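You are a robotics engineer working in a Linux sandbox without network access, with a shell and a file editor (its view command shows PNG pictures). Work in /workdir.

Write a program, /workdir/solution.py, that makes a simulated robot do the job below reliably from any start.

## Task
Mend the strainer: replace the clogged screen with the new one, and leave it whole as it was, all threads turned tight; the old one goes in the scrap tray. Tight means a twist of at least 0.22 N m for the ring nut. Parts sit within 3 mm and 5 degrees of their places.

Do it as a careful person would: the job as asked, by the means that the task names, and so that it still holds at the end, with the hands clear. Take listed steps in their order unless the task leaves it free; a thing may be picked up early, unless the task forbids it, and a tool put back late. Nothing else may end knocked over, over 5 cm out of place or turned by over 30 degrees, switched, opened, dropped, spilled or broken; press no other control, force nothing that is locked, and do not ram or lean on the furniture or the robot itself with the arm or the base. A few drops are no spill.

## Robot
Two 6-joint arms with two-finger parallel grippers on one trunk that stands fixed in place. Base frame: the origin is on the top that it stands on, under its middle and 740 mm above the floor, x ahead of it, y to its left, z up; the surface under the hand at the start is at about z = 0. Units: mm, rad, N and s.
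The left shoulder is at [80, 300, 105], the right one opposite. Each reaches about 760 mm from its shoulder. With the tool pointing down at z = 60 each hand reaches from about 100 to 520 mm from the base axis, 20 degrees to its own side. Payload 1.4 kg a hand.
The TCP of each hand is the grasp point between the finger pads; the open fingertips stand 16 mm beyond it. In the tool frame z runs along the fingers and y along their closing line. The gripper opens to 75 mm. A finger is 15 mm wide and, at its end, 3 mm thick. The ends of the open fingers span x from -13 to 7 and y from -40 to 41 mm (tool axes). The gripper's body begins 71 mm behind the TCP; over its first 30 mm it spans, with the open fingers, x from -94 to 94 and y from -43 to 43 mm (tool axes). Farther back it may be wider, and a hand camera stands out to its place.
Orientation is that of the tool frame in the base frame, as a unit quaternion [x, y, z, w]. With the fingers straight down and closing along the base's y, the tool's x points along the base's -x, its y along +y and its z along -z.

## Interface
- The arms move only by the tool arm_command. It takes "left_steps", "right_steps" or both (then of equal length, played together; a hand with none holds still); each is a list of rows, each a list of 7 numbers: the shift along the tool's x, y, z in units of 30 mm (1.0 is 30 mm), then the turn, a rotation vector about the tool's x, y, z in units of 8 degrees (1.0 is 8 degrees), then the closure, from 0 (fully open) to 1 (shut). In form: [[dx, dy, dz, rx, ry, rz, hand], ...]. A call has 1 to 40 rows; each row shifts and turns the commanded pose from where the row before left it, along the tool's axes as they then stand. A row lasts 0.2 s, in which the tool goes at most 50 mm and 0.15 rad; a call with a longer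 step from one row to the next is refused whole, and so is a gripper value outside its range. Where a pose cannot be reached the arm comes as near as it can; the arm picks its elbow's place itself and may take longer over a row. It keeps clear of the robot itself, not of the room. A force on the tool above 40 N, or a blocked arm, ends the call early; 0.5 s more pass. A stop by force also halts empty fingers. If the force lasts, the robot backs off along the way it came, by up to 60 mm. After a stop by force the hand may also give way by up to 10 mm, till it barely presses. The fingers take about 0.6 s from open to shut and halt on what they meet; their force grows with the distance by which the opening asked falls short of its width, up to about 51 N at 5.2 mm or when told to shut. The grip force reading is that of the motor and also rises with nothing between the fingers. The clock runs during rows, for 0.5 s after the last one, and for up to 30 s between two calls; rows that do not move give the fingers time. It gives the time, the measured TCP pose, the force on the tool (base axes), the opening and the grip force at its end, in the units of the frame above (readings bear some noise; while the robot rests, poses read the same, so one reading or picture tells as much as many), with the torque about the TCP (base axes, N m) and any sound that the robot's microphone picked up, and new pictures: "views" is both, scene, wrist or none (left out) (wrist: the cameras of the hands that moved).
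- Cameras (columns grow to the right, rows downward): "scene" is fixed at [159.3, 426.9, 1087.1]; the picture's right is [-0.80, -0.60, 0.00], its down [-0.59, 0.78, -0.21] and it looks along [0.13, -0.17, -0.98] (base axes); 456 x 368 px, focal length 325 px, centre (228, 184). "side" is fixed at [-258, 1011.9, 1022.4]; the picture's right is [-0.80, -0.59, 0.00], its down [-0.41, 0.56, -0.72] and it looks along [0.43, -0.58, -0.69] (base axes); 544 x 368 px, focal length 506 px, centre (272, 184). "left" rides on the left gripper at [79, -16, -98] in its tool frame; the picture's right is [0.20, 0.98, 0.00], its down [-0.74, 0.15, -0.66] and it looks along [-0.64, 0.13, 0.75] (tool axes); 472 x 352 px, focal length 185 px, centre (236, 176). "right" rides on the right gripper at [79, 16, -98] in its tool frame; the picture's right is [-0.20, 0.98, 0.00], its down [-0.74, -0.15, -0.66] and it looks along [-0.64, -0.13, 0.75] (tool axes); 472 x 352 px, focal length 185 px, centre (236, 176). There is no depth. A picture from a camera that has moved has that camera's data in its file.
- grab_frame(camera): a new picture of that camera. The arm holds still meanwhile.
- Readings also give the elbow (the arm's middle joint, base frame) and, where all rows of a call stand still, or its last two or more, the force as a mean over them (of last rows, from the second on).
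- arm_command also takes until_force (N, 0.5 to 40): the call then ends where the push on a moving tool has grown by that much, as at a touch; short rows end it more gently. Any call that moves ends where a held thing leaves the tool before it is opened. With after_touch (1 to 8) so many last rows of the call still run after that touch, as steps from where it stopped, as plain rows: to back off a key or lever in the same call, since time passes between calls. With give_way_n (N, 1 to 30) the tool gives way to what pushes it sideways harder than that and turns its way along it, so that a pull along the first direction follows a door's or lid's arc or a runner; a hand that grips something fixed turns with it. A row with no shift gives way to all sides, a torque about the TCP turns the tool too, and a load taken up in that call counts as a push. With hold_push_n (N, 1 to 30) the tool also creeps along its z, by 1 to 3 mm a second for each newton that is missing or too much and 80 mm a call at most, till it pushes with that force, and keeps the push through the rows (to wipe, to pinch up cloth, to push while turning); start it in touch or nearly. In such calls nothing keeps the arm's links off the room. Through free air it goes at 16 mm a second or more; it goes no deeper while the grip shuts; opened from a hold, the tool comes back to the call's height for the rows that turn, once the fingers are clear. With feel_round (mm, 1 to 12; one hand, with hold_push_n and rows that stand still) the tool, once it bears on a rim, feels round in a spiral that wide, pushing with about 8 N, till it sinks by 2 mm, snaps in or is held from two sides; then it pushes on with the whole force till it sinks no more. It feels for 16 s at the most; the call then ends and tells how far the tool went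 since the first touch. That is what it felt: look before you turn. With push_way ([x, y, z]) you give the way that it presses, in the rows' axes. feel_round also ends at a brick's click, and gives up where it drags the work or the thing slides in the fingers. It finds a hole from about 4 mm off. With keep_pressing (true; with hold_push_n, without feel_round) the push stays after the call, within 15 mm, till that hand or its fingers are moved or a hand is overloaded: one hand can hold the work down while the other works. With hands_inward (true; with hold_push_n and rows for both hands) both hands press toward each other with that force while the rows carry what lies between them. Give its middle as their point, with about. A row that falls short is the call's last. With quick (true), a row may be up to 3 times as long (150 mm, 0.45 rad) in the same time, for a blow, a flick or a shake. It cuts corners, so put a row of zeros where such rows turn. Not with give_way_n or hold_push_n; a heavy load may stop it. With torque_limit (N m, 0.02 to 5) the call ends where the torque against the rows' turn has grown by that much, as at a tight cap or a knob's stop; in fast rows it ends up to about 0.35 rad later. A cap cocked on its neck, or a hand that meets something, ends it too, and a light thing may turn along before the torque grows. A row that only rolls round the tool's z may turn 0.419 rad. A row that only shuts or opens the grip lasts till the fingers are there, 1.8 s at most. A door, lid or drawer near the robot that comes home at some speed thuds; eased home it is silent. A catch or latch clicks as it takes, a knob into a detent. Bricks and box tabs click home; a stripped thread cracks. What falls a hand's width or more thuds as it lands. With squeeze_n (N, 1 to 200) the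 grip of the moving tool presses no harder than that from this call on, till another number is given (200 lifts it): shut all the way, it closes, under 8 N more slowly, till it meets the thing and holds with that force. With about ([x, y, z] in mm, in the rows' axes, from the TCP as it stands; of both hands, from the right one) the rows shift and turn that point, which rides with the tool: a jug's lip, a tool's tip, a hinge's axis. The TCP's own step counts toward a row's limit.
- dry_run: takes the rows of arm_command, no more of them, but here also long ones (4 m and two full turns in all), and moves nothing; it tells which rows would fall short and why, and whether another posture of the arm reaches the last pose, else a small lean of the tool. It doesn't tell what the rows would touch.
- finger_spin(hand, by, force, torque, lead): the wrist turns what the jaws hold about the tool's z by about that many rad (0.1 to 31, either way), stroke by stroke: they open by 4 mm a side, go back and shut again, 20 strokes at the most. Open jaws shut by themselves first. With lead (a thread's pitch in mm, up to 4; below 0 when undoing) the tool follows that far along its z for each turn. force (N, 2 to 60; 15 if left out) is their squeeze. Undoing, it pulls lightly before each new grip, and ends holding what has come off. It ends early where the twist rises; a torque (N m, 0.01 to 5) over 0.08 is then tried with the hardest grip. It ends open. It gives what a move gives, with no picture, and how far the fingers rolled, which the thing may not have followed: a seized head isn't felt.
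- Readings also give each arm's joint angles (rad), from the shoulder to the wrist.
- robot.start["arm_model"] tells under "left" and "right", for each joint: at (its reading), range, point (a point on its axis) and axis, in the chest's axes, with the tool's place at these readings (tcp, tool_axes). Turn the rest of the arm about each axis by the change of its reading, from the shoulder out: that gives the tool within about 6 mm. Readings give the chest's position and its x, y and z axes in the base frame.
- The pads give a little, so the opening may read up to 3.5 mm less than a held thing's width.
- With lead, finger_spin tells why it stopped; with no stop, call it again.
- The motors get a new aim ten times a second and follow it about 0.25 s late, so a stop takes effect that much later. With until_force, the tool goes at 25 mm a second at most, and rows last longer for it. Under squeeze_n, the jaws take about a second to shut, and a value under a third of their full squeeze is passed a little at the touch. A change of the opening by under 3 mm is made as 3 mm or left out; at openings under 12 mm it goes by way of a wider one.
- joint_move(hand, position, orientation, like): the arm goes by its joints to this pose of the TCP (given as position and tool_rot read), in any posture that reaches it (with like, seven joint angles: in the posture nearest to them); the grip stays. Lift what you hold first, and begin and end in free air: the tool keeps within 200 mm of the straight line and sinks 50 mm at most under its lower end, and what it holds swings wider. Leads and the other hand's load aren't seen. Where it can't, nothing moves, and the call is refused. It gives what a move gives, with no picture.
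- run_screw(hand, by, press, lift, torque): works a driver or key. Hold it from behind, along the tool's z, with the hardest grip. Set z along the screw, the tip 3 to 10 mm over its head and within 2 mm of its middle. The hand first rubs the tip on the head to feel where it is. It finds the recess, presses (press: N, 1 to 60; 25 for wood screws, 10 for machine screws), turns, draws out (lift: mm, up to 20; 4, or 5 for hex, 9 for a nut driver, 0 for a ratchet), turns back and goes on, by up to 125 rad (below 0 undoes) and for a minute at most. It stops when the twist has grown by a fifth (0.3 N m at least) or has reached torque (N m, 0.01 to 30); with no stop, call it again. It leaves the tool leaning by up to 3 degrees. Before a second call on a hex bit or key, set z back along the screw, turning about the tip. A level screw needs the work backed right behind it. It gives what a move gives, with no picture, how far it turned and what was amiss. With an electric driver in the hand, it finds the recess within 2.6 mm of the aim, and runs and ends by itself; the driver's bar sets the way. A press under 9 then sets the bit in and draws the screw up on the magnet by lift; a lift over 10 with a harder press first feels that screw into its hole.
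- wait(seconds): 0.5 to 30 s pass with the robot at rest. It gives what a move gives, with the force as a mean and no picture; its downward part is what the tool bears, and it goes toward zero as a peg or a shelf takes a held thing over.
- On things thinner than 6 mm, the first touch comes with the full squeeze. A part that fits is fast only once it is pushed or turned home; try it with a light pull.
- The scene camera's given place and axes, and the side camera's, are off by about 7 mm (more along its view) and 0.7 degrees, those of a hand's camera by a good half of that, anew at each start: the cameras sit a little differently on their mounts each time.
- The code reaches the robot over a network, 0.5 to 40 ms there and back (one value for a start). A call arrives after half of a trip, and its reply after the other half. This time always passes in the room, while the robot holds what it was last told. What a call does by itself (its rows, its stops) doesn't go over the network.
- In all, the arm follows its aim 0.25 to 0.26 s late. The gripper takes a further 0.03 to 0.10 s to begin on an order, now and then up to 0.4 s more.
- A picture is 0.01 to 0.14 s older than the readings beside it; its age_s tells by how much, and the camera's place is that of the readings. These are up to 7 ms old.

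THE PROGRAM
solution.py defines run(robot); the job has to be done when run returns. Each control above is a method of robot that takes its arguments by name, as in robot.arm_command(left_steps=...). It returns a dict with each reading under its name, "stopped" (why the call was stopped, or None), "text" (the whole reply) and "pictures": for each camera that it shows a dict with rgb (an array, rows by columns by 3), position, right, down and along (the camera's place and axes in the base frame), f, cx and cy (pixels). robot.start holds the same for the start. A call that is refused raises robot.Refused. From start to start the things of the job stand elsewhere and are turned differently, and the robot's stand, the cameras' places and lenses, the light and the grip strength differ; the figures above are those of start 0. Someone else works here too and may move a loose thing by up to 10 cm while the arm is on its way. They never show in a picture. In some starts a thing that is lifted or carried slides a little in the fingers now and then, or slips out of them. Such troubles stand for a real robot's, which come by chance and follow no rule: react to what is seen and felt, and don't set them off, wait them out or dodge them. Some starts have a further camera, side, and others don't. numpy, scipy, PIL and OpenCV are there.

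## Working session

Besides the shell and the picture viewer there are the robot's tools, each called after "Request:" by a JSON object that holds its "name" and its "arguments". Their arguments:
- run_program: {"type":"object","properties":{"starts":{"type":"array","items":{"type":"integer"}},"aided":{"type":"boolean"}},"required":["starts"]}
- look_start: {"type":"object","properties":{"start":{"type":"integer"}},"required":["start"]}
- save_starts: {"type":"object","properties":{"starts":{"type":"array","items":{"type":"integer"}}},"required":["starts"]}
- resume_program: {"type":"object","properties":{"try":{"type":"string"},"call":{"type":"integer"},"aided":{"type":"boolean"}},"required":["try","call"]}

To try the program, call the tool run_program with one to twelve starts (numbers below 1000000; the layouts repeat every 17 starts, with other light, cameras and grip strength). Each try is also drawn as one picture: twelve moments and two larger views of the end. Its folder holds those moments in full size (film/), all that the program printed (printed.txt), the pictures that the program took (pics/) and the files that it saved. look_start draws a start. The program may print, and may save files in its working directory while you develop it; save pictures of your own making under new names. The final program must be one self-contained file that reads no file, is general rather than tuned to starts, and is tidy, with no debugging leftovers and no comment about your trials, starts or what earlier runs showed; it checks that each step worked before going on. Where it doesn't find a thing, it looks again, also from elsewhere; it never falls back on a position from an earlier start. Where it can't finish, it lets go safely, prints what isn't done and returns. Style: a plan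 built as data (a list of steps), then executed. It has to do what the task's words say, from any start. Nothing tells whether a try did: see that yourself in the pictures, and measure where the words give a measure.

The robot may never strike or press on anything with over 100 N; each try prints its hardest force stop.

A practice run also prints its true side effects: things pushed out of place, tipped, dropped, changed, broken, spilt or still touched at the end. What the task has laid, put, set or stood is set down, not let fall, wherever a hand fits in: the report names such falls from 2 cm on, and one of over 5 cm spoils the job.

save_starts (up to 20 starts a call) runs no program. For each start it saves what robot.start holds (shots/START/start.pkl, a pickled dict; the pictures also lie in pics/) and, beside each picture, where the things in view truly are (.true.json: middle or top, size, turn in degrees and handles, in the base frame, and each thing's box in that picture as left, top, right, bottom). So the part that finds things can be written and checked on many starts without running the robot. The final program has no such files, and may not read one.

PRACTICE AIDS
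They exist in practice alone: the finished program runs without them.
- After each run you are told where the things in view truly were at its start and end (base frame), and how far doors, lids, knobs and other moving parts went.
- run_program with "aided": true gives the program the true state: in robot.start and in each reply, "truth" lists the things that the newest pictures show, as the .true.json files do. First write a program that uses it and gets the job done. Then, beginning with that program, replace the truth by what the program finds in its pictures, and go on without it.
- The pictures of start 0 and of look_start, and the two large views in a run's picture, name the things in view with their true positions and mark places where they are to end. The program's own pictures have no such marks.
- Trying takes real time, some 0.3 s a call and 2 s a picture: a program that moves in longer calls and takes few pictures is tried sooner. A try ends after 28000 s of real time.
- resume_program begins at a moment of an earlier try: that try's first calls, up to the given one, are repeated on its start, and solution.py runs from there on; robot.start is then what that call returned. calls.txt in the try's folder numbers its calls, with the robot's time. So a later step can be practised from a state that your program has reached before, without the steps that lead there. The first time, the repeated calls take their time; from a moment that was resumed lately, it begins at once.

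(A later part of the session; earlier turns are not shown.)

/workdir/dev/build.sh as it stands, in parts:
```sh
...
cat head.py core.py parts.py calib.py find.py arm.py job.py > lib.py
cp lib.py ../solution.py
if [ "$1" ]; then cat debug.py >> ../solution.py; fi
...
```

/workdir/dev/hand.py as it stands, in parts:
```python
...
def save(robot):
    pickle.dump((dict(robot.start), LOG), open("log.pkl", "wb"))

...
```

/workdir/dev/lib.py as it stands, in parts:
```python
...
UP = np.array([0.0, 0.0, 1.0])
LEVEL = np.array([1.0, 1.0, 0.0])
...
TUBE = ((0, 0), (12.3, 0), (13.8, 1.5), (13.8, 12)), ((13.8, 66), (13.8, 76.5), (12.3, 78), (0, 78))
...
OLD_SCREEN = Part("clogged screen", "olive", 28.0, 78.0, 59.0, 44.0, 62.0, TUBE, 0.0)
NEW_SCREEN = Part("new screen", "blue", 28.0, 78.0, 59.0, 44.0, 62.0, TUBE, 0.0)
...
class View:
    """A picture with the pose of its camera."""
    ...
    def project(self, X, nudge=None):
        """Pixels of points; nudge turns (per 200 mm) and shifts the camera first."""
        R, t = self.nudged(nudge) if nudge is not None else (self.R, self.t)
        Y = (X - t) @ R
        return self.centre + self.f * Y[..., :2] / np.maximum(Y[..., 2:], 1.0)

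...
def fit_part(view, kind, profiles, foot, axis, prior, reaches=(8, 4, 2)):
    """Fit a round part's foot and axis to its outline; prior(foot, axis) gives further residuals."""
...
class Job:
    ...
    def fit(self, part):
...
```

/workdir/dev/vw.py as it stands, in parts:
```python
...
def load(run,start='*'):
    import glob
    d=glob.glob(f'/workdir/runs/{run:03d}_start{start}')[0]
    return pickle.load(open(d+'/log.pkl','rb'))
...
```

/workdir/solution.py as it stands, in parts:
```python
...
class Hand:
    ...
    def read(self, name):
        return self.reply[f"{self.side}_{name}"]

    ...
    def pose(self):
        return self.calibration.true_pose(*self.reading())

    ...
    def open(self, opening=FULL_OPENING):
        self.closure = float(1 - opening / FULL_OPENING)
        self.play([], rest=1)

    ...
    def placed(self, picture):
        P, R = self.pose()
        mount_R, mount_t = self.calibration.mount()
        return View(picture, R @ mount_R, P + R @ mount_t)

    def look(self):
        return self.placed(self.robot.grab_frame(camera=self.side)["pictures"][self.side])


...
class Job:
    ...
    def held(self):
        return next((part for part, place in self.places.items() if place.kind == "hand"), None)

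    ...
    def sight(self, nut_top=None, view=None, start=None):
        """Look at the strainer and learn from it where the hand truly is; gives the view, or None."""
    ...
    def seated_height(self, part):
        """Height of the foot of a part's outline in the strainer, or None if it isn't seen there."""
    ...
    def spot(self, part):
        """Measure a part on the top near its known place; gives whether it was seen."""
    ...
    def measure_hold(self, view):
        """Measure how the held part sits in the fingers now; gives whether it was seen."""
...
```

View /tmp/a.png

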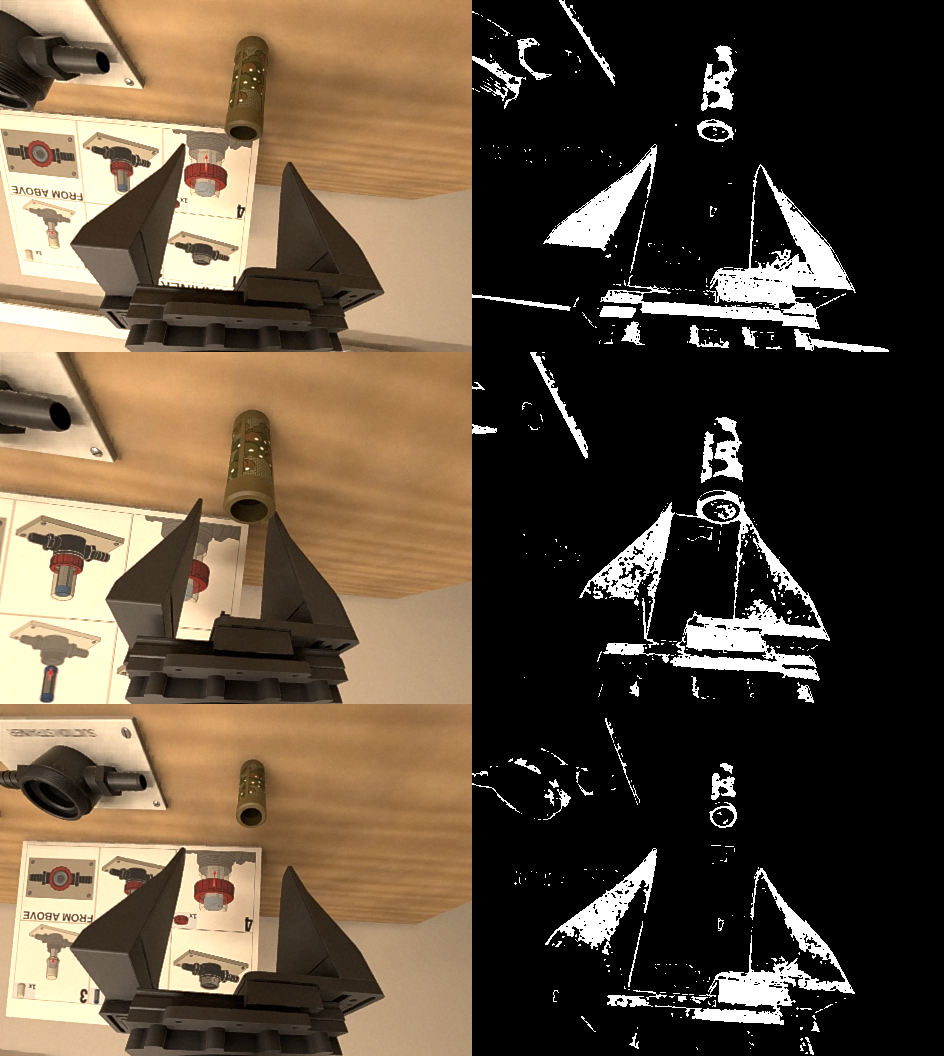

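```bash
cd /workdir/dev; cat t_collect.py t_re.py t_sp2.py replay.py sweep.py
```

```text
"""Replay a run offline, collecting the views of spot() and of overhead()."""
import sys,pickle,os,io,contextlib,numpy as np
from multiprocessing import Pool
def one(s):
    os.makedirs('/tmp/rp%d'%s,exist_ok=True); os.chdir('/tmp/rp%d'%s)
    g={'__name__':'sol'}; exec(open(sys.argv[2]).read(),g)
    start,L=pickle.load(open('/workdir/runs/%03d_start%d/log.pkl'%(int(sys.argv[1]),s),'rb'))
    class Rb:
        class Refused(Exception): pass
    Rb.start=start; rec=g['Recorder'](Rb,[l[3] for l in L]); out=[]; J=g['Job']; spot=J.spot; tops=[]
    def sp(self,part):
        n=len(g['LOG']); known=self.places[part].foot; r=spot(self,part); rep=g['LOG'][n][3]; v=self.hand.placed(rep['pictures'][self.hand.side])
        c0=[o for o in start['truth'] if o['name']=='ring nut'][0]['centre']
        out.append((s,n+1,part.name,v.picture,v.R,v.t,known,rep['truth'],(self.centre-c0)*[1,1,0])); tops[:]=[(self.scene.picture,self.bare,self.centre,self.tray)]; return r
    J.spot=sp
    try:
        with contextlib.redirect_stdout(io.StringIO()): g['_run'](rec)
    except Exception as e: print(s,repr(e))
    return out,tops
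if __name__=='__main__':
    R=Pool(2).map(one,eval(sys.argv[3])); pickle.dump(R,open('/workdir/dev/spots%s.pkl'%sys.argv[1],'wb')); print([len(r[0]) for r in R])
"""Which grips the present code finds for the fallen screens of an earlier run."""
import sys,pickle,os,io,contextlib,numpy as np,lib
from multiprocessing import Pool
def one(s):
    os.makedirs('/tmp/rp%d'%s,exist_ok=True); os.chdir('/tmp/rp%d'%s); d='/workdir/runs/%03d_start%d/'%(int(sys.argv[1]),s)
    g={'__name__':'sol'}; exec(open(d+'solution.py').read(),g); start,L=pickle.load(open(d+'log.pkl','rb'))
    class Rb:
        class Refused(Exception): pass
    Rb.start=start; rec=g['Recorder'](Rb,[l[3] for l in L]); out=[]
    def lg(self,part):
        self.__class__=lib.Job
        for h in self.hands: h.__class__=lib.Hand
        self.places={getattr(lib,n):lib.Place(*self.places[g[n]]) for n in ('BOWL','OLD_SCREEN','NEW_SCREEN')}; part=[p for p in self.places if p==part][0]
        rec2=[]; hr=lib.Job.has_room
        def h2(self,P,R,part,spare):
            hand=self.hand; op=part.width+lib.LYING_PLAY
            if spare<0 and all(hand.reaches(P+lib.UP*z,R) for z in (0,50)): rec2.append('c%d m%d'%(self.clearance(P,R,op,part),self.room(np.vstack([P+lib.hand_points(op)@R.T,hand.wrist(hand.aim_for(P,R)[2])]))))
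            return hr(self,P,R,part,spare)
        lib.Job.has_room=h2
        try: r=self.lying_grip(part); out.append((r[0].round(),r[2]))
        except lib.Trouble: out.append(rec2)
        lib.Job.has_room=hr
        raise KeyboardInterrupt
    g['Job'].lying_grip=lg
    try:
        with contextlib.redirect_stdout(io.StringIO()): g['_run'](rec)
    except KeyboardInterrupt: pass
    return s,out
if __name__=='__main__':
    for r in Pool(2).map(one,eval(sys.argv[2])): print(r)
import vw,cv2,sys,numpy as np
ims=[]
for s,n in eval(sys.argv[2]):
    start,L=vw.load(int(sys.argv[1]),s); r=L[n-1][3]; cam=L[n-1][1]['camera']; pic=r['pictures'][cam]
    ims.append(vw.big(pic['rgb'][:230,90:400],2))
cv2.imwrite('/workdir/view/a.png',vw.grid(ims,2))
import sys,os,pickle,glob
class Stop(Exception): pass
class Replay:
    def __init__(s,run,n=None,start='*',real=None):
        s.start,s.L=pickle.load(open(glob.glob(f'/workdir/runs/{run:03d}_start{start}')[0]+'/log.pkl','rb'))
        s.i=0; s.n=len(s.L) if n is None else n; s.real=real
        s.Refused=real.Refused if real else Stop
    def __getattr__(s,name):
        def call(**k):
            if s.i>=s.n:
                if s.real is None: raise Stop()
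                return getattr(s.real,name)(**k)
            s.i+=1
            return s.L[s.i-1][3]
        return call
"""Offline kinematic sweep of the planner over synthetic layouts."""
import sys,pickle,io,contextlib,collections,numpy as np
from multiprocessing import Pool
import lib,vw
from lib import *
START=vw.shot(0)
class Fake:
    class Refused(Exception): pass
    def __init__(s):
        s.start=START; s.r=dict(START); s.notes=[]; s.job=None; s.step=''; s.width=None; s.rows=0
        s.ch={k:Chain(START,k) for k in ('left','right')}
        s.st={k:[np.array(START[k+'_joint angles'])[s.ch[k].used],np.array(START[k+'_position'],float),Rotation.from_quat(START[k+'_tool_rot']).as_matrix()] for k in s.ch}
    def arm_command(s,**k):
        side='left' if 'left_steps' in k else 'right'; ch=s.ch[side]; q,p,R=s.st[side]; text=''
        H=[h for h in s.job.hands if h.side==side][0]
        for row in k[side+'_steps']:
            s.rows+=1
            p2=p+R@np.array(row[:3])*30; R2=R@turn(np.radians(8)*np.array(row[3:6]))
            q2,m=ch.inverse(p2,R2,q); why=None
            if m<0: why='limit'
            elif np.linalg.norm(H.camera_from_shoulder(p2,R2))<70: why='camera'
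            elif H.radius(p2+np.array([[0,67,-50],[0,-67,-50]])@R2.T).min()<60: why='slider'
            elif np.linalg.norm(ch.forward(q2)[2][3:,:2],axis=1).min()<85: why='mast'
            if why:
                text='out of reach'; s.notes.append('%s:%s r%d z%d'%(s.step,why,H.radius(p2),p2[2])); break
            q,p,R=q2,p2,R2
            s.r[side+'_finger_gap']=75*(1-row[6]) if row[6]<1 else s.width
            s.job.collide(p,R,H)
        s.st[side]=[q,p,R]; full=np.array(s.r[side+'_joint angles'],float); full[ch.used]=q
        s.r={**s.r,side+'_joint angles':full,side+'_position':p,side+'_tool_rot':Rotation.from_matrix(R).as_quat(),'stopped':None,'text':text}
        return s.r
def make(layout):
    C,yaw,T,S=layout
    class J(Job):
        target=None; top=NUT_TOP; n=0
        def collide(self,p,R,H):
            if self.centre is None or H is not self.hand: return
            X=p+self.body()@R.T
            if X[:,2].min()<-7: self.robot.notes.append(self.robot.step+':floor')
            for part,(kind,foot,axis) in self.places.items():
                if kind=='table' and part is not self.target:
                    d=np.linalg.norm((X-foot)[:,:2],axis=1)
                    if ((d<part.width/2+3)&(X[:,2]<part.length+3)).any() or (part is BOWL and ((d<32)&(X[:,2]<23)).any()): self.robot.notes.append('%s:hits %s'%(self.robot.step,part.name))
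            X=p+hand_points(H.read('finger_gap'))@R.T
            if self.target is not None and self.places[self.target].kind=='table' and np.maximum(*self.gaps(X,self.obstacles(self.target))).min()<0: self.robot.notes.append(self.robot.step+':hits strainer/tray')
        def overhead(self):
            pic=dict(rgb=np.zeros((400,400,3)),f=1000/4,cx=200,cy=200,right=[1,0,0],down=[0,-1,0],along=[0,0,-1],position=[300,0,1000])
            v=View(pic); u=np.stack(np.meshgrid(np.arange(400),np.arange(400)),-1)+.5; X=v.at_height(u,0)
            box=lambda c,h:(np.abs((X-c)@turn(UP*yaw))[...,:2]<h).all(-1)
            self.scene,self.bare=v,(X[...,0]>-40)&(X[...,0]<C[0]+170)&(np.abs(X[...,1]-C[1]+100)<560)&~box(C,PLATE[:2]+8)&~box(T,TRAY[:2]+8)&(np.linalg.norm(X-S,axis=-1)>25)&(np.linalg.norm(X,axis=-1)>60)&(np.linalg.norm(np.abs(X)-[60,300,0],axis=-1)>80)
            return v
        def patches(self,v,part): return [S] if part is NEW_SCREEN else []
        def keep_track(self): pass
        def sight(self,*a):
            self.hand.calibration.views.append(0); return View.__new__(View)
        def first_sight(self): return self.sight()
        def seated_height(self,part): return self.top-NUT_H if part is BOWL else part.seat
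        def spot(self,part,*a): return True
        def measure_hold(self,view): return True
        def tray_filled(self): self.step_aside(self.hand); return True
        def grip_nut(self,sq): self.robot.width=57; self.n+=1; Job.grip_nut(self,sq)
        def nut_lifts(self): self.top=NUT_LOOSE; self.n=0; return Job.nut_lifts(self)
        def twist(self): return 1.0 if self.robot.step=='tighten_nut' and self.n>2 else 0
        def snug(self,f):
            if self.hand.nudge(np.zeros(3),UP*-0.15): pass
            self.top=NUT_TOP; return True
        def stroke(self,top,rise,a,b,**o):
            r=Job.stroke(self,top,rise,a,b,**o); return None
        def undo_nut(self): self.top=76; Job.undo_nut(self)
        def close_on(self,part): self.robot.width=part.width-1; Job.close_on(self,part)
        def bring(self,part,goal): self.target=part; self.robot.step='%s>%s'%(part.name,goal); Job.bring(self,part,goal); self.target=None
        def lower(self,foot,roll=0.0,halt=-np.inf):
            self.hand.nudge(UP*(max(foot[2],halt-1)-self.foot_height())); self.hand.nudge(UP*0); return self.foot_height()
        def foot_height(self): return max(Job.foot_height(self),0)
    return J
def one(layout):
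    C,yaw,T,S=layout
    lib.tray_floor=lambda *a:0; lib.find_strainer=lambda v:(2,C,yaw); lib.find_tray=lambda v,n=None:(1,T,yaw); Hand.look=lambda s:None
    rob=Fake(); job=rob.job=make(layout)(rob); fail=None
    for name,step,a in PLAN:
        rob.step=step.__name__
        try: getattr(job,step.__name__)(*a)
        except Trouble as e: fail='%s: %s'%(rob.step,e); break
    return layout,job.hand.side,fail,list(dict.fromkeys(rob.notes))
def layouts(n,seed,wide):
    rng=np.random.default_rng(seed); out=[]
    while len(out)<n:
        C=np.array([rng.choice([150,200,250,300,350,400,450] if wide else [200,250,300,350]),rng.choice(np.arange(-100,451,50) if wide else np.arange(50,351,50)),0.])
        r=np.linalg.norm(np.abs(C)-[60,300,0])
        if not 135<r<460 or np.linalg.norm(C)<200: continue
        yaw=-np.pi/2; T=C+[0,-270,0]
        if np.linalg.norm(T)<150 or np.linalg.norm(np.abs(T)-[60,300,0])<150: continue
        S=C+[rng.uniform(-200,70),rng.uniform(-110,280),0]; d=np.abs(S-C)
        if (d[0]<64 and d[1]<105) or np.linalg.norm(d)>285 or np.linalg.norm(S)<170 or np.linalg.norm(np.abs(S)-[60,300,0])<135 or S[0]<90: continue
        out.append((C,yaw,T,S.round()))
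    return out
if __name__=='__main__':
    L=layouts(int(sys.argv[1]),int(sys.argv[2]),int(sys.argv[3])); bad=0
    for (C,yaw,T,S),side,fail,notes in Pool(2).imap(one,L):
        if fail or notes: print(C[:2].astype(int),S[:2].astype(int),side[0],'r%d'%np.linalg.norm(np.abs(C)-[60,300,0]),fail or '',notes[:3]); bad+=bool(fail)
    print('failed',bad,'of',len(L))
```

```bash
cd /workdir/dev; nproc; cat > t_collect2.py <<'E'
"""Replay runs offline, collecting the views of spot(), measure_hold() and seated_height() for the screens."""
import sys,pickle,os,io,glob,contextlib,numpy as np
from multiprocessing import Pool
def one(d):
    tmp='/tmp/rp_'+d.split('/')[-1]; os.makedirs(tmp,exist_ok=True); os.chdir(tmp)
    g={'__name__':'sol'}; exec(open(d+'/solution.py').read(),g)
    start,L=pickle.load(open(d+'/log.pkl','rb'))
    class Rb:
        class Refused(Exception): pass
    Rb.start=start; rec=g['Recorder'](Rb,[l[3] for l in L]); out=[]; J=g['Job']; spot,mh,sh=J.spot,J.measure_hold,J.seated_height
    c0=[o for o in start['truth'] if o['name']=='ring nut'][0]['centre']
    def last(self):
        n=max(i for i,l in enumerate(g['LOG']) if l[0]=='grab_frame'); rep=g['LOG'][n][3]; v=self.hand.placed(rep['pictures'][self.hand.side])
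        return dict(run=d.split('/')[-1],n=n+1,pic=v.picture,R=v.R,t=v.t,truth=rep['truth'],off=(self.centre-c0)*[1,1,0],centre=self.centre,pose=self.hand.pose())
    def sp(self,part):
        known=tuple(self.places[part]); r=spot(self,part)
        if part.name!='bowl': out.append(dict(last(self),what='spot',part=part.name,known=known))
        return r
    def m(self,view):
        part=self.held(); known=tuple(self.places[part]); r=mh(self,view)
        if part.name.startswith('clog'): out.append(dict(last(self),what='hold',part=part.name,known=known))
        return r
    def s(self,part):
        r=sh(self,part)
        if part.name.startswith('clog'): out.append(dict(last(self),what='seat',part=part.name))
        return r
    J.spot,J.measure_hold,J.seated_height=sp,m,s
    try:
        with contextlib.redirect_stdout(io.StringIO()): g['_run'](rec)
    except Exception as e: print(d,repr(e))
    return out
if __name__=='__main__':
    D=[d for r in sys.argv[2:] for d in sorted(glob.glob('/workdir/runs/%03d_start*'%int(r)))]
    R=sum(Pool(2).map(one,D,1),[]); pickle.dump(R,open('/workdir/dev/'+sys.argv[1],'wb'))
    import collections; print(collections.Counter((r['what'],r['part']) for r in R))
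E
time timeout 570 python t_collect2.py spA.pkl 20 23 24
```

```text
2
Counter({('spot', 'new screen'): 139, ('spot', 'clogged screen'): 87, ('seat', 'clogged screen'): 24, ('hold', 'clogged screen'): 1})
real	2m49.657s
user	5m18.413s
sys	0m1.858s
```

```bash
cd /workdir/dev; cat > t_sp3.py <<'E'
import pickle,sys,numpy as np,json
from PIL import Image
from multiprocessing import Pool
from lib import *
import lib
np.set_printoptions(suppress=True,precision=0,linewidth=200)
WHOLE=((0,0),(12.3,0),*[(13.8,z) for z in (1.5,20,39,58,76.5)],(12.3,78),(0,78)),
ALT=OLD_SCREEN._replace(profiles=WHOLE)
def one(r):
    v=View(r['pic'],r['R'],r['t']); _,foot,axis=r['known']; known=foot+axis*LEVEL*39
    T=[o for o in r['truth'] if o['name']=='clogged screen']
    c=np.array(T[0]['centre'])+r['off'] if T else np.full(3,np.nan); tilt=T[0]['tilt'] if T else -1
    s='%s %3d tilt %3s d%4.0f'%(r['run'].ljust(12),r['n'],tilt,np.linalg.norm((c-known)[:2]))
    for part in (OLD_SCREEN,ALT):
        for f in (find_standing,find_lying):
            sh,ft,ax=f(v,part,known)
            s+=' | %.2f e%3.0f'%(sh,np.linalg.norm(ft+ax*39-c) if ft is not None else -1)
        s+=' |'
    return s
if __name__=='__main__':
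    R=[r for r in pickle.load(open('spA.pkl','rb')) if r['what']=='spot' and r['part'].startswith('clog')]
    for n in ('139','145','191','175','177','180'):
        p=f'/workdir/runs/025_start46/pics/{n}_left'; d=json.load(open(p+'.json')); d['rgb']=np.array(Image.open(p+'.png').convert('RGB')); v=View(d)
        R.append(dict(run='025_46',n=int(n),pic=d,R=v.R,t=v.t,known=(0,np.array([354.,246,0]),UP),truth=[dict(name='clogged screen',centre=[352.5,249,39],tilt=0)],off=0))
    for s in Pool(2).map(one,R): print(s)
E
time python t_sp3.py
```

```text
020_start3   132 tilt  13 d  10 | 0.00 e -1 | 0.39 e 75 | | 0.00 e -1 | 0.54 e 74 |
020_start3   145 tilt  90 d  73 | 0.00 e -1 | 0.59 e  2 | | 0.00 e -1 | 0.90 e  3 |
020_start3   158 tilt  90 d  73 | 0.00 e -1 | 0.60 e  1 | | 0.00 e -1 | 0.97 e  2 |
020_start3   171 tilt  90 d  73 | 0.00 e -1 | 0.59 e  1 | | 0.00 e -1 | 0.94 e  2 |
023_start1   112 tilt  90 d 224 | 0.00 e -1 | 0.00 e147 | | 0.00 e -1 | 0.00 e145 |
023_start1   114 tilt  90 d 287 | 0.00 e -1 | 0.00 e287 | | 0.00 e -1 | 0.00 e287 |
023_start1   118 tilt  90 d 202 | 0.00 e -1 | 0.00 e136 | | 0.00 e -1 | 0.00 e138 |
023_start1   120 tilt  90 d 155 | 0.00 e -1 | 0.00 e152 | | 0.00 e -1 | 0.00 e150 |
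023_start1   122 tilt  90 d 247 | 0.00 e -1 | 0.07 e225 | | 0.00 e -1 | 0.07 e226 |
023_start1   134 tilt  90 d 431 | 0.00 e -1 | 0.00 e354 | | 0.00 e -1 | 0.00 e354 |
023_start1   138 tilt  90 d 273 | 0.00 e -1 | 0.00 e273 | | 0.00 e -1 | 0.00 e273 |
023_start1   140 tilt  90 d 291 | 0.00 e -1 | 0.00 e291 | | 0.00 e -1 | 0.00 e291 |
023_start1   144 tilt  90 d 203 | 0.00 e -1 | 0.00 e145 | | 0.00 e -1 | 0.00 e144 |
023_start1   146 tilt  90 d 159 | 0.00 e -1 | 0.00 e233 | | 0.00 e -1 | 0.00 e233 |
023_start1   148 tilt  90 d 283 | 0.00 e -1 | 0.12 e206 | | 0.00 e -1 | 0.09 e211 |
023_start1   160 tilt  90 d 440 | 0.00 e -1 | 0.00 e414 | | 0.00 e -1 | 0.00 e413 |
023_start1   164 tilt  90 d 274 | 0.00 e -1 | 0.00 e291 | | 0.00 e -1 | 0.00 e289 |
023_start1   166 tilt  90 d 306 | 0.00 e -1 | 0.00 e307 | | 0.00 e -1 | 0.00 e307 |
023_start1   170 tilt  90 d 153 | 0.00 e -1 | 0.00 e137 | | 0.00 e -1 | 0.00 e135 |
023_start1   172 tilt  90 d 279 | 0.00 e -1 | 0.11 e209 | | 0.00 e -1 | 0.09 e212 |
023_start1   174 tilt  90 d 245 | 0.00 e -1 | 0.00 e191 | | 0.00 e -1 | 0.00 e189 |
023_start1   186 tilt  90 d 436 | 0.00 e -1 | 0.10 e416 | | 0.00 e -1 | 0.08 e419 |
023_start1   190 tilt  90 d 224 | 0.00 e -1 | 0.00 e149 | | 0.00 e -1 | 0.00 e153 |
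023_start1   192 tilt  90 d 277 | 0.00 e -1 | 0.00 e277 | | 0.00 e -1 | 0.00 e277 |
023_start1   194 tilt  90 d 270 | 0.00 e -1 | 0.00 e252 | | 0.00 e -1 | 0.00 e255 |
023_start1   198 tilt  90 d 224 | 0.00 e -1 | 0.00 e235 | | 0.00 e -1 | 0.00 e235 |
023_start1   200 tilt  90 d 156 | 0.00 e -1 | 0.00 e160 | | 0.00 e -1 | 0.00 e159 |
023_start1   202 tilt  90 d 242 | 0.00 e -1 | 0.00 e232 | | 0.00 e -1 | 0.00 e231 |
023_start1   214 tilt  90 d 444 | 0.00 e -1 | 0.00 e417 | | 0.00 e -1 | 0.00 e419 |
023_start1   218 tilt  90 d 225 | 0.00 e -1 | 0.00 e154 | | 0.00 e -1 | 0.00 e154 |
023_start1   220 tilt  90 d 277 | 0.00 e -1 | 0.00 e277 | | 0.00 e -1 | 0.00 e277 |
023_start1   224 tilt  90 d 199 | 0.00 e -1 | 0.00 e139 | | 0.00 e -1 | 0.00 e140 |
023_start1   226 tilt  90 d 216 | 0.00 e -1 | 0.00 e221 | | 0.00 e -1 | 0.00 e221 |
023_start1   228 tilt  90 d 153 | 0.00 e -1 | 0.00 e214 | | 0.00 e -1 | 0.00 e220 |
023_start12  109 tilt  90 d  15 | 0.00 e -1 | 0.69 e  2 | | 0.00 e -1 | 1.08 e  1 |
023_start12  112 tilt  90 d   2 | 0.00 e -1 | 0.71 e  2 | | 0.00 e -1 | 0.98 e  1 |
023_start12  121 tilt  90 d   1 | 0.30 e 35 | 0.49 e 14 | | 0.00 e -1 | 0.77 e  8 |
023_start12  152 tilt  90 d  12 | 0.00 e -1 | 0.79 e  3 | | 0.00 e -1 | 1.15 e  2 |
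023_start12  157 tilt  90 d   1 | 0.00 e -1 | 0.72 e 10 | | 0.00 e -1 | 1.04 e  6 |
023_start15  123 tilt  90 d  11 | 0.00 e -1 | 0.55 e 12 | | 0.00 e -1 | 0.54 e  6 |
023_start15  126 tilt  90 d  12 | 0.00 e -1 | 0.56 e 10 | | 0.00 e -1 | 0.60 e 10 |
023_start4   111 tilt  90 d 276 | 0.00 e -1 | 0.34 e203 | | 0.00 e -1 | 0.42 e203 |
023_start4   113 tilt  90 d 151 | 0.00 e -1 | 0.00 e177 | | 0.00 e -1 | 0.00 e181 |
023_start4   117 tilt  90 d 148 | 0.00 e -1 | 0.00 e204 | | 0.00 e -1 | 0.00 e202 |
023_start4   129 tilt  90 d 148 | 0.00 e -1 | 0.00 e177 | | 0.00 e -1 | 0.00 e178 |
023_start4   133 tilt  90 d 273 | 0.00 e -1 | 0.34 e201 | | 0.00 e -1 | 0.33 e202 |
023_start4   135 tilt  90 d 149 | 0.00 e -1 | 0.00 e184 | | 0.00 e -1 | 0.00 e181 |
023_start4   139 tilt  90 d 148 | 0.00 e -1 | 0.00 e203 | | 0.00 e -1 | 0.00 e202 |
023_start4   151 tilt  90 d 148 | 0.00 e -1 | 0.00 e174 | | 0.00 e -1 | 0.00 e179 |
023_start4   155 tilt  90 d 274 | 0.00 e -1 | 0.25 e213 | | 0.00 e -1 | 0.26 e209 |
023_start4   157 tilt  90 d 147 | 0.00 e -1 | 0.00 e174 | | 0.00 e -1 | 0.00 e185 |
023_start4   159 tilt  90 d 169 | 0.00 e -1 | 0.00 e174 | | 0.00 e -1 | 0.00 e183 |
023_start4   163 tilt  90 d 148 | 0.00 e -1 | 0.00 e206 | | 0.00 e -1 | 0.00 e206 |
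023_start4   175 tilt  90 d 148 | 0.00 e -1 | 0.00 e176 | | 0.00 e -1 | 0.00 e179 |
023_start4   179 tilt  90 d 274 | 0.00 e -1 | 0.32 e201 | | 0.00 e -1 | 0.38 e203 |
023_start4   181 tilt  90 d 147 | 0.00 e -1 | 0.00 e196 | | 0.00 e -1 | 0.00 e198 |
023_start4   183 tilt  90 d 169 | 0.00 e -1 | 0.00 e202 | | 0.00 e -1 | 0.00 e206 |
023_start4   187 tilt  90 d 148 | 0.00 e -1 | 0.00 e201 | | 0.00 e -1 | 0.00 e202 |
023_start4   199 tilt  90 d 148 | 0.00 e -1 | 0.00 e163 | | 0.00 e -1 | 0.00 e167 |
023_start4   203 tilt  90 d 274 | 0.00 e -1 | 0.32 e209 | | 0.00 e -1 | 0.24 e215 |
023_start4   205 tilt  90 d 147 | 0.00 e -1 | 0.00 e178 | | 0.00 e -1 | 0.00 e178 |
023_start4   207 tilt  90 d 170 | 0.00 e -1 | 0.00 e176 | | 0.00 e -1 | 0.00 e177 |
023_start4   211 tilt  90 d 148 | 0.00 e -1 | 0.00 e202 | | 0.00 e -1 | 0.00 e200 |
023_start6   107 tilt  90 d 197 | 0.00 e -1 | 0.00 e227 | | 0.00 e -1 | 0.00 e223 |
023_start6   109 tilt  90 d  11 | 0.00 e -1 | 0.81 e  5 | | 0.00 e -1 | 1.20 e  5 |
023_start6   112 tilt  90 d   5 | 0.00 e -1 | 0.74 e 15 | | 0.00 e -1 | 0.99 e 16 |
024_start12  110 tilt  90 d  31 | 0.32 e111 | 0.46 e  7 | | 0.00 e -1 | 0.75 e  1 |
024_start12  114 tilt  90 d   7 | 0.00 e -1 | 0.60 e  4 | | 0.00 e -1 | 0.65 e  4 |
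024_start15  109 tilt  90 d  15 | 0.00 e -1 | 0.60 e  2 | | 0.00 e -1 | 0.82 e  2 |
024_start9   110 tilt   0 d 211 | 0.00 e -1 | 0.00 e276 | | 0.00 e -1 | 0.00 e275 |
024_start9   112 tilt   0 d 277 | 0.00 e -1 | 0.00 e344 | | 0.00 e -1 | 0.00 e346 |
024_start9   116 tilt   0 d  50 | 0.00 e -1 | 0.37 e 80 | | 0.00 e -1 | 0.44 e 80 |
024_start9   118 tilt   0 d  97 | 0.00 e -1 | 0.00 e 95 | | 0.00 e -1 | 0.00 e 96 |
024_start9   120 tilt   0 d 140 | 0.00 e -1 | 0.00 e 96 | | 0.00 e -1 | 0.00 e 96 |
024_start9   124 tilt   0 d 300 | 0.00 e -1 | 0.00 e335 | | 0.00 e -1 | 0.00 e336 |
024_start9   136 tilt   0 d 212 | 0.00 e -1 | 0.00 e278 | | 0.00 e -1 | 0.00 e277 |
024_start9   138 tilt   0 d 279 | 0.00 e -1 | 0.00 e342 | | 0.00 e -1 | 0.00 e340 |
024_start9   142 tilt   0 d  49 | 0.00 e -1 | 0.38 e 78 | | 0.00 e -1 | 0.45 e 79 |
024_start9   144 tilt   0 d  96 | 0.00 e -1 | 0.00 e 98 | | 0.00 e -1 | 0.00 e101 |
024_start9   146 tilt   0 d 138 | 0.00 e -1 | 0.00 e 92 | | 0.00 e -1 | 0.00 e 96 |
024_start9   150 tilt   0 d 303 | 0.00 e -1 | 0.00 e352 | | 0.00 e -1 | 0.00 e347 |
024_start9   162 tilt   0 d 210 | 0.00 e -1 | 0.00 e263 | | 0.00 e -1 | 0.00 e263 |
024_start9   164 tilt   0 d 277 | 0.00 e -1 | 0.00 e346 | | 0.00 e -1 | 0.00 e347 |
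024_start9   168 tilt   0 d  51 | 0.00 e -1 | 0.41 e 79 | | 0.00 e -1 | 0.54 e 78 |
024_start9   172 tilt   0 d  39 | 0.00 e -1 | 0.25 e 78 | | 0.00 e -1 | 0.31 e 80 |
024_start9   193 tilt  90 d   9 | 0.00 e -1 | 0.50 e  3 | | 0.00 e -1 | 0.80 e  3 |
024_start9   197 tilt  90 d   2 | 0.00 e -1 | 0.78 e 13 | | 0.00 e -1 | 1.08 e 10 |
025_46       139 tilt   0 d   3 | 0.48 e  0 | 0.61 e 33 | | 0.78 e  1 | 0.77 e 36 |
025_46       145 tilt   0 d   3 | 0.41 e  1 | 0.27 e 25 | | 0.69 e  1 | 0.29 e 25 |
025_46       191 tilt   0 d   3 | 0.49 e  3 | 0.65 e 34 | | 0.81 e  3 | 0.81 e 36 |
025_46       175 tilt   0 d   3 | 0.49 e  4 | 0.42 e 26 | | 0.81 e  3 | 0.51 e 26 |
025_46       177 tilt   0 d   3 | 0.37 e  3 | 0.43 e 40 | | 0.62 e  3 | 0.44 e 42 |
025_46       180 tilt   0 d   3 | 0.00 e -1 | 0.00 e 85 | | 0.00 e -1 | 0.00 e 81 |
real	0m13.527s
user	0m24.956s
sys	0m0.216s
```

```bash
cd /workdir/dev; cat > t_v.py <<'E'
import pickle,numpy as np
from PIL import Image
R={(r['run'],r['n']):r for r in pickle.load(open('spA.pkl','rb'))}
ims=[R['024_start9',n]['pic']['rgb'] for n in (116,172)]+[np.array(Image.open(f'/workdir/runs/025_start46/pics/{n}_left.png').convert('RGB')) for n in (177,180)]
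Image.fromarray(np.vstack([np.hstack(ims[:2]),np.hstack(ims[2:])])).save('/tmp/a.png')
print([o for o in R['024_start9',116]['truth'] if 'screen' in o['name']],R['024_start9',116]['known'],R['024_start9',116]['off'])
E
python t_v.py; cat > t_sp4.py <<'E'
import pickle,sys,numpy as np,json
from multiprocessing import Pool
from lib import *
def one(r):
    v=View(r['pic'],r['R'],r['t']); _,foot,axis=r['known']; known=foot+axis*LEVEL*39
    T=[o for o in r['truth'] if o['name']=='screen']
    if not T: return None
    c=np.array(T[0]['centre'])+r['off']
    return (r['run'],r['n'],T[0]['tilt'],round(np.linalg.norm((c-known)[:2])),*[round(float(f(v,NEW_SCREEN,known)[0]),2) for f in (find_standing,find_lying)])
if __name__=='__main__':
    R=[r for r in pickle.load(open('spA.pkl','rb')) if r['what']=='spot' and r['part'].startswith('new')]
    O=[o for o in Pool(2).map(one,R) if o and o[3]<110]
    S=sorted([o for o in O if o[2]<20],key=lambda o:o[4]); print('standing',len(S)); print(*S[:12],sep='\n'); print(np.percentile([o[5] for o in S],[50,90,100]))
    S=sorted([o for o in O if o[2]>=20],key=lambda o:-o[4]); print('lying',len(S)); print(*S[:12],sep='\n'); print(np.percentile([o[5] for o in S],[0,10,50]))
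E
python t_sp4.py
```

```text
[{'name': 'screen', 'centre': [101.0, 146.0, 39.0], 'size': [28.0, 28.0, 78.0], 'yaw': -59.0, 'tilt': 0, 'foot_top_z': [0.0, 78.0]}, {'name': 'clogged screen', 'centre': [300.0, 100.0, 83.0], 'size': [28.0, 28.0, 78.0], 'yaw': -116.0, 'tilt': 0, 'foot_top_z': [44.0, 122.0]}] ('lost', array([340.26498868,  70.41507629,   0.        ]), array([0., 0., 1.])) [ 3.91007357  4.8498004  -0.        ]
standing 80
('020_start1', 115, 0, 101, 0.0, 0.0)
('023_start15', 156, 0, 7, 0.62, 0.39)
('023_start11', 119, 0, 2, 0.64, 0.41)
('024_start11', 117, 0, 2, 0.66, 0.4)
('024_start11', 119, 0, 7, 0.67, 0.44)
('023_start11', 121, 0, 5, 0.68, 0.43)
('023_start15', 158, 0, 2, 0.7, 0.47)
('023_start13', 115, 0, 5, 0.71, 0.47)
('024_start13', 114, 0, 5, 0.71, 0.44)
('020_start13', 118, 0, 6, 0.72, 0.48)
('024_start12', 142, 0, 10, 0.72, 0.4)
('023_start11', 124, 0, 5, 0.73, 0.35)
[0.385 0.501 0.54 ]
lying 53
('023_start16', 205, 180, 5, 0.96, 0.0)
('023_start16', 213, 180, 6, 0.86, 0.33)
('023_start16', 210, 180, 6, 0.84, 0.52)
('023_start16', 208, 180, 5, 0.83, 0.27)
('023_start11', 136, 90, 25, 0.0, 0.08)
('023_start11', 138, 90, 41, 0.0, 0.25)
('023_start11', 142, 90, 25, 0.0, 0.09)
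('023_start11', 146, 90, 25, 0.0, 0.12)
('023_start11', 148, 90, 41, 0.0, 0.26)
('023_start11', 154, 90, 25, 0.0, 0.14)
('023_start11', 156, 90, 41, 0.0, 0.29)
('023_start11', 160, 90, 25, 0.0, 0.15)
[0.    0.082 0.27 ]
```

View /tmp/a.png

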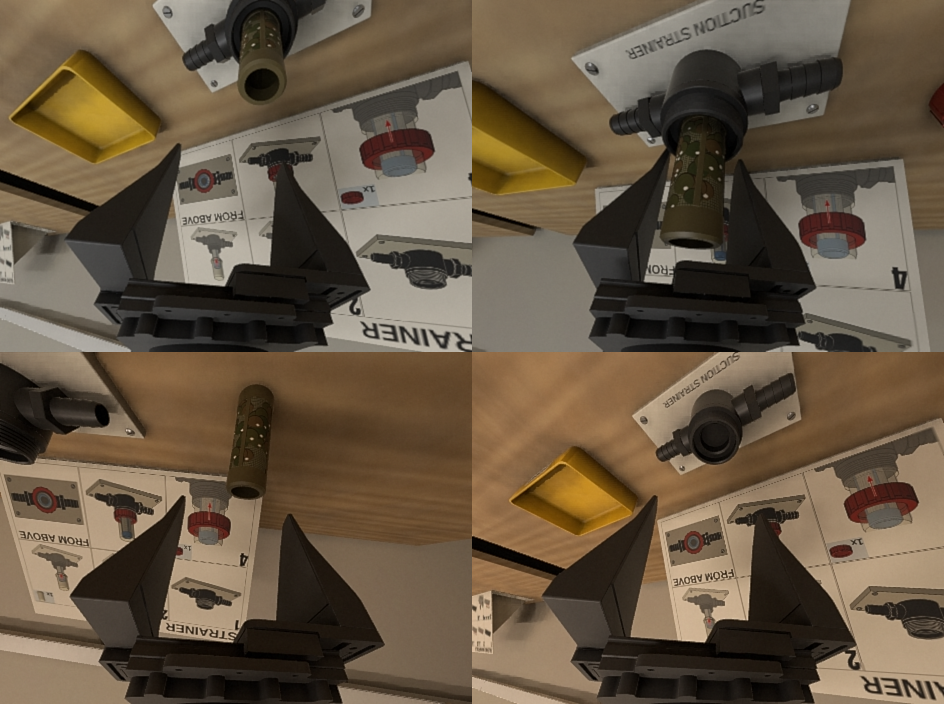

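```bash
cd /workdir/dev; grep -n -A12 "> seated_height clogged" ../runs/024_start9/log.txt | head -16 | cut -c1-150; cat > t_collect3.py <<'E'
"""Replay runs offline, collecting every sight() view together with what is in the strainer."""
import sys,pickle,os,io,glob,contextlib,numpy as np
from multiprocessing import Pool
class Done(BaseException): pass
def one(d):
    tmp='/tmp/rp_'+d.split('/')[-1]; os.makedirs(tmp,exist_ok=True); os.chdir(tmp)
    g={'__name__':'sol'}; exec(open(d+'/solution.py').read(),g)
    start,L=pickle.load(open(d+'/log.pkl','rb'))
    class Rb:
        class Refused(Exception): pass
    Rb.start=start; rec=g['Recorder'](Rb,[l[3] for l in L]); out=[]; J=g['Job']; sight=J.sight
    def s(self,*a,**k):
        v=sight(self,*a,**k)
        if v is not None:
            kinds={p.name:pl.kind for p,pl in self.places.items()}
            if kinds['bowl']!='strainer': out.append(dict(run=d.split('/')[-1],n=len(g['LOG']),pic=v.picture,R=v.R,t=v.t,kinds=kinds,centre=self.centre,truth=g['LOG'][-1][3].get('truth')))
            if kinds['bowl']=='hand' and kinds['new screen']=='strainer': raise Done
        return v
    J.sight=s
    try:
        with contextlib.redirect_stdout(io.StringIO()): g['_run'](rec)
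    except Done: pass
    except Exception as e: print(d,repr(e))
    return out
if __name__=='__main__':
    D=[d for r in sys.argv[2:] for d in sorted(glob.glob('/workdir/runs/%03d_start*'%int(r)))]
    R=sum(Pool(2).map(one,D,1),[]); pickle.dump(R,open('/workdir/dev/'+sys.argv[1],'wb'))
    import collections; print(collections.Counter(tuple(r['kinds'].values()) for r in R))
E
time timeout 570 python t_collect3.py siA.pkl 16 17 19 23 24 26
```

```text
213:  > seated_height clogged screen
214-   > sight
215-    100 look left scre[101, 146, 39] y-59 t0 stra[354, 291, 35] y-51 t0 ring[354, 290, 10] y-3 t0 clog[300, 100, 83] y-116 t0 scra[300, -170, 20] 
216-      cam [-0.6  0.5 -0.7  0.1 -0.1  0.1] {plate:(71,1.00)}
217-   < sight view 
218-     part [303.9 105.   41.2] [ 0.   0.1 57.3] (26,0.48)
219-     part [303.9 105.   41.3] [ 0.   0.1 57.3] (26,0.48)
220-     part [304.  105.   51.9] [ 0.1  0.2 57.3] (15,0.28)
221-     part [304.  105.   52.2] [ 0.1  0.1 57.3] (17,0.31)
222-     part [303.9 104.9  61.5] [ 0.   0.  57.3] (12,0.22)
223-  > tray_filled
224-   > step_aside left 1.75
225-    > travel [ 24.4 496.8 200. ] R
--
316:  > seated_height clogged screen
317-   > sight
Counter({('table', 'tray', 'hand'): 98, ('table', 'strainer', 'table'): 56, ('table', 'tray', 'strainer'): 49, ('hand', 'tray', 'strainer'): 49, ('table', 'lost', 'table'): 19, ('table', 'tray', 'lost'): 19, ('lost', 'strainer', 'table'): 2, ('lost', 'tray', 'strainer'): 1})
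real	2m58.857s
user	5m47.896s
sys	0m2.503s
```

```bash
cd /workdir/dev; cat > t_seat.py <<'E'
import pickle,sys,numpy as np,json,collections
from multiprocessing import Pool
from lib import *
WHOLE=((0,0),(12.3,0),*[(13.8,z) for z in (1.5,20,39,58,76.5)],(12.3,78),(0,78)),
UPPER=((13.8,39),(13.8,58),(13.8,76.5),(12.3,78),(0,78)),
def seated(view,centre,part,prof):
    prior = lambda foot, axis: np.r_[(foot - centre - UP * part.seat) / [0.3, 0.3, 30], (axis - UP) / 0.005]
    fits = [fit_part(view, part.colour, prof, centre + UP * (part.seat + rise), UP, prior, (5, 3, 2)) for rise in (-6, 0, 6, 12, 20)]
    foot, _, (n, share) = max(fits, key=lambda fit: fit[2][0])
    return share,foot[2]
def one(r):
    v=View(r['pic'],r['R'],r['t']); k=r['kinds']
    lab='old' if k['clogged screen']=='strainer' else 'new' if k['new screen']=='strainer' else 'held' if k['new screen']=='hand' else 'empty'
    if r['truth']:
        for o in r['truth']:
            if o['name']=='clogged screen' and o['centre'][2]==83: lab='old'
            if o['name']=='screen' and o['centre'][2]==83: lab='new'
    if k['bowl']=='hand' or lab=='held': return None
    return lab,r['run'],r['n'],[seated(v,r['centre'],OLD_SCREEN,p) for p in (TUBE[-1:],UPPER,WHOLE)]+[seated(v,r['centre'],NEW_SCREEN,TUBE[-1:])]
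if __name__=='__main__':
    O=[o for o in Pool(2).map(one,pickle.load(open('siA.pkl','rb'))) if o]
    np.set_printoptions(suppress=True,precision=2,linewidth=200)
    for lab in ('old','empty','new'):
        A=np.array([o[3] for o in O if o[0]==lab]); print(lab,len(A))
        for j,n in enumerate(('top','upper','whole','blue')): print('  ',n,np.percentile(A[:,j,0],[0,5,25,50,75,100]),np.percentile(A[:,j,1],[0,50,100]))
E
time python t_seat.py
```

```text
old 61
   top [0.26 0.48 0.57 0.65 0.69 0.74] [41.17 44.38 50.02]
   upper [0.23 0.43 0.53 0.6  0.62 0.67] [41.4  44.34 50.  ]
   whole [0.22 0.43 0.54 0.57 0.6  0.67] [41.63 44.41 63.11]
   blue [0. 0. 0. 0. 0. 0.] [44. 44. 44.]
empty 35
   top [0.06 0.11 0.13 0.15 0.16 0.26] [40.52 54.22 67.66]
   upper [0.07 0.14 0.17 0.18 0.2  0.25] [40.21 54.32 68.64]
   whole [0.04 0.1  0.15 0.19 0.24 0.35] [40.5  48.29 61.12]
   blue [0. 0. 0. 0. 0. 0.] [44. 44. 44.]
new 50
   top [0.   0.   0.04 0.09 0.15 0.17] [27.55 52.36 69.86]
   upper [0.   0.01 0.05 0.09 0.15 0.2 ] [43.74 52.8  69.86]
   whole [0.   0.   0.03 0.08 0.12 0.15] [13.27 52.36 69.85]
   blue [0.94 0.94 0.96 0.98 1.   1.  ] [43.84 44.67 45.59]
real	0m12.871s
user	0m24.232s
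sys	0m0.346s
```

```bash
cd /workdir/dev; cat > t_seat2.py <<'E'
from t_seat import *
from PIL import Image
if __name__=='__main__':
    D=pickle.load(open('siA.pkl','rb')); O=[(o,r) for o,r in zip(Pool(2).map(one,D),D) if o]
    S=sorted([x for x in O if x[0][0]=='old'],key=lambda x:x[0][3][2][0])[:6]+sorted([x for x in O if x[0][0]=='empty'],key=lambda x:-x[0][3][2][0])[:3]
    ims=[]
    for o,r in S:
        print(o[:3],np.round(o[3],2)[:3].tolist()); v=View(r['pic'],r['R'],r['t'])
        u,w=v.project(r['centre']+UP*85).astype(int); im=np.pad(r['pic']['rgb'],((80,80),(80,80),(0,0)))[w:w+160,u:u+160]
        ims.append(cv2.resize(im,None,fx=2,fy=2,interpolation=cv2.INTER_CUBIC))
    Image.fromarray(np.vstack([np.hstack(ims[k:k+3]) for k in (0,3,6)])).save('/tmp/a.png')
E
python t_seat2.py
```

```text
('old', '023_start15', 76) [[0.26, 50.02], [0.23, 50.0], [0.22, 55.85]]
('old', '023_start3', 78) [[0.44, 44.47], [0.35, 44.5], [0.32, 63.11]]
('old', '024_start9', 100) [[0.48, 41.17], [0.4, 41.4], [0.4, 41.63]]
('old', '024_start9', 126) [[0.5, 41.37], [0.43, 41.53], [0.43, 41.65]]
('old', '017_start25', 86) [[0.54, 42.46], [0.48, 42.73], [0.47, 42.93]]
('old', '016_start6006', 87) [[0.7, 43.84], [0.63, 43.7], [0.49, 43.8]]
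('empty', '023_start16', 130) [[0.15, 46.19], [0.17, 46.97], [0.35, 45.38]]
('empty', '023_start16', 160) [[0.15, 45.04], [0.18, 45.03], [0.32, 44.75]]
('empty', '023_start11', 168) [[0.13, 54.22], [0.2, 54.03], [0.31, 48.26]]
```

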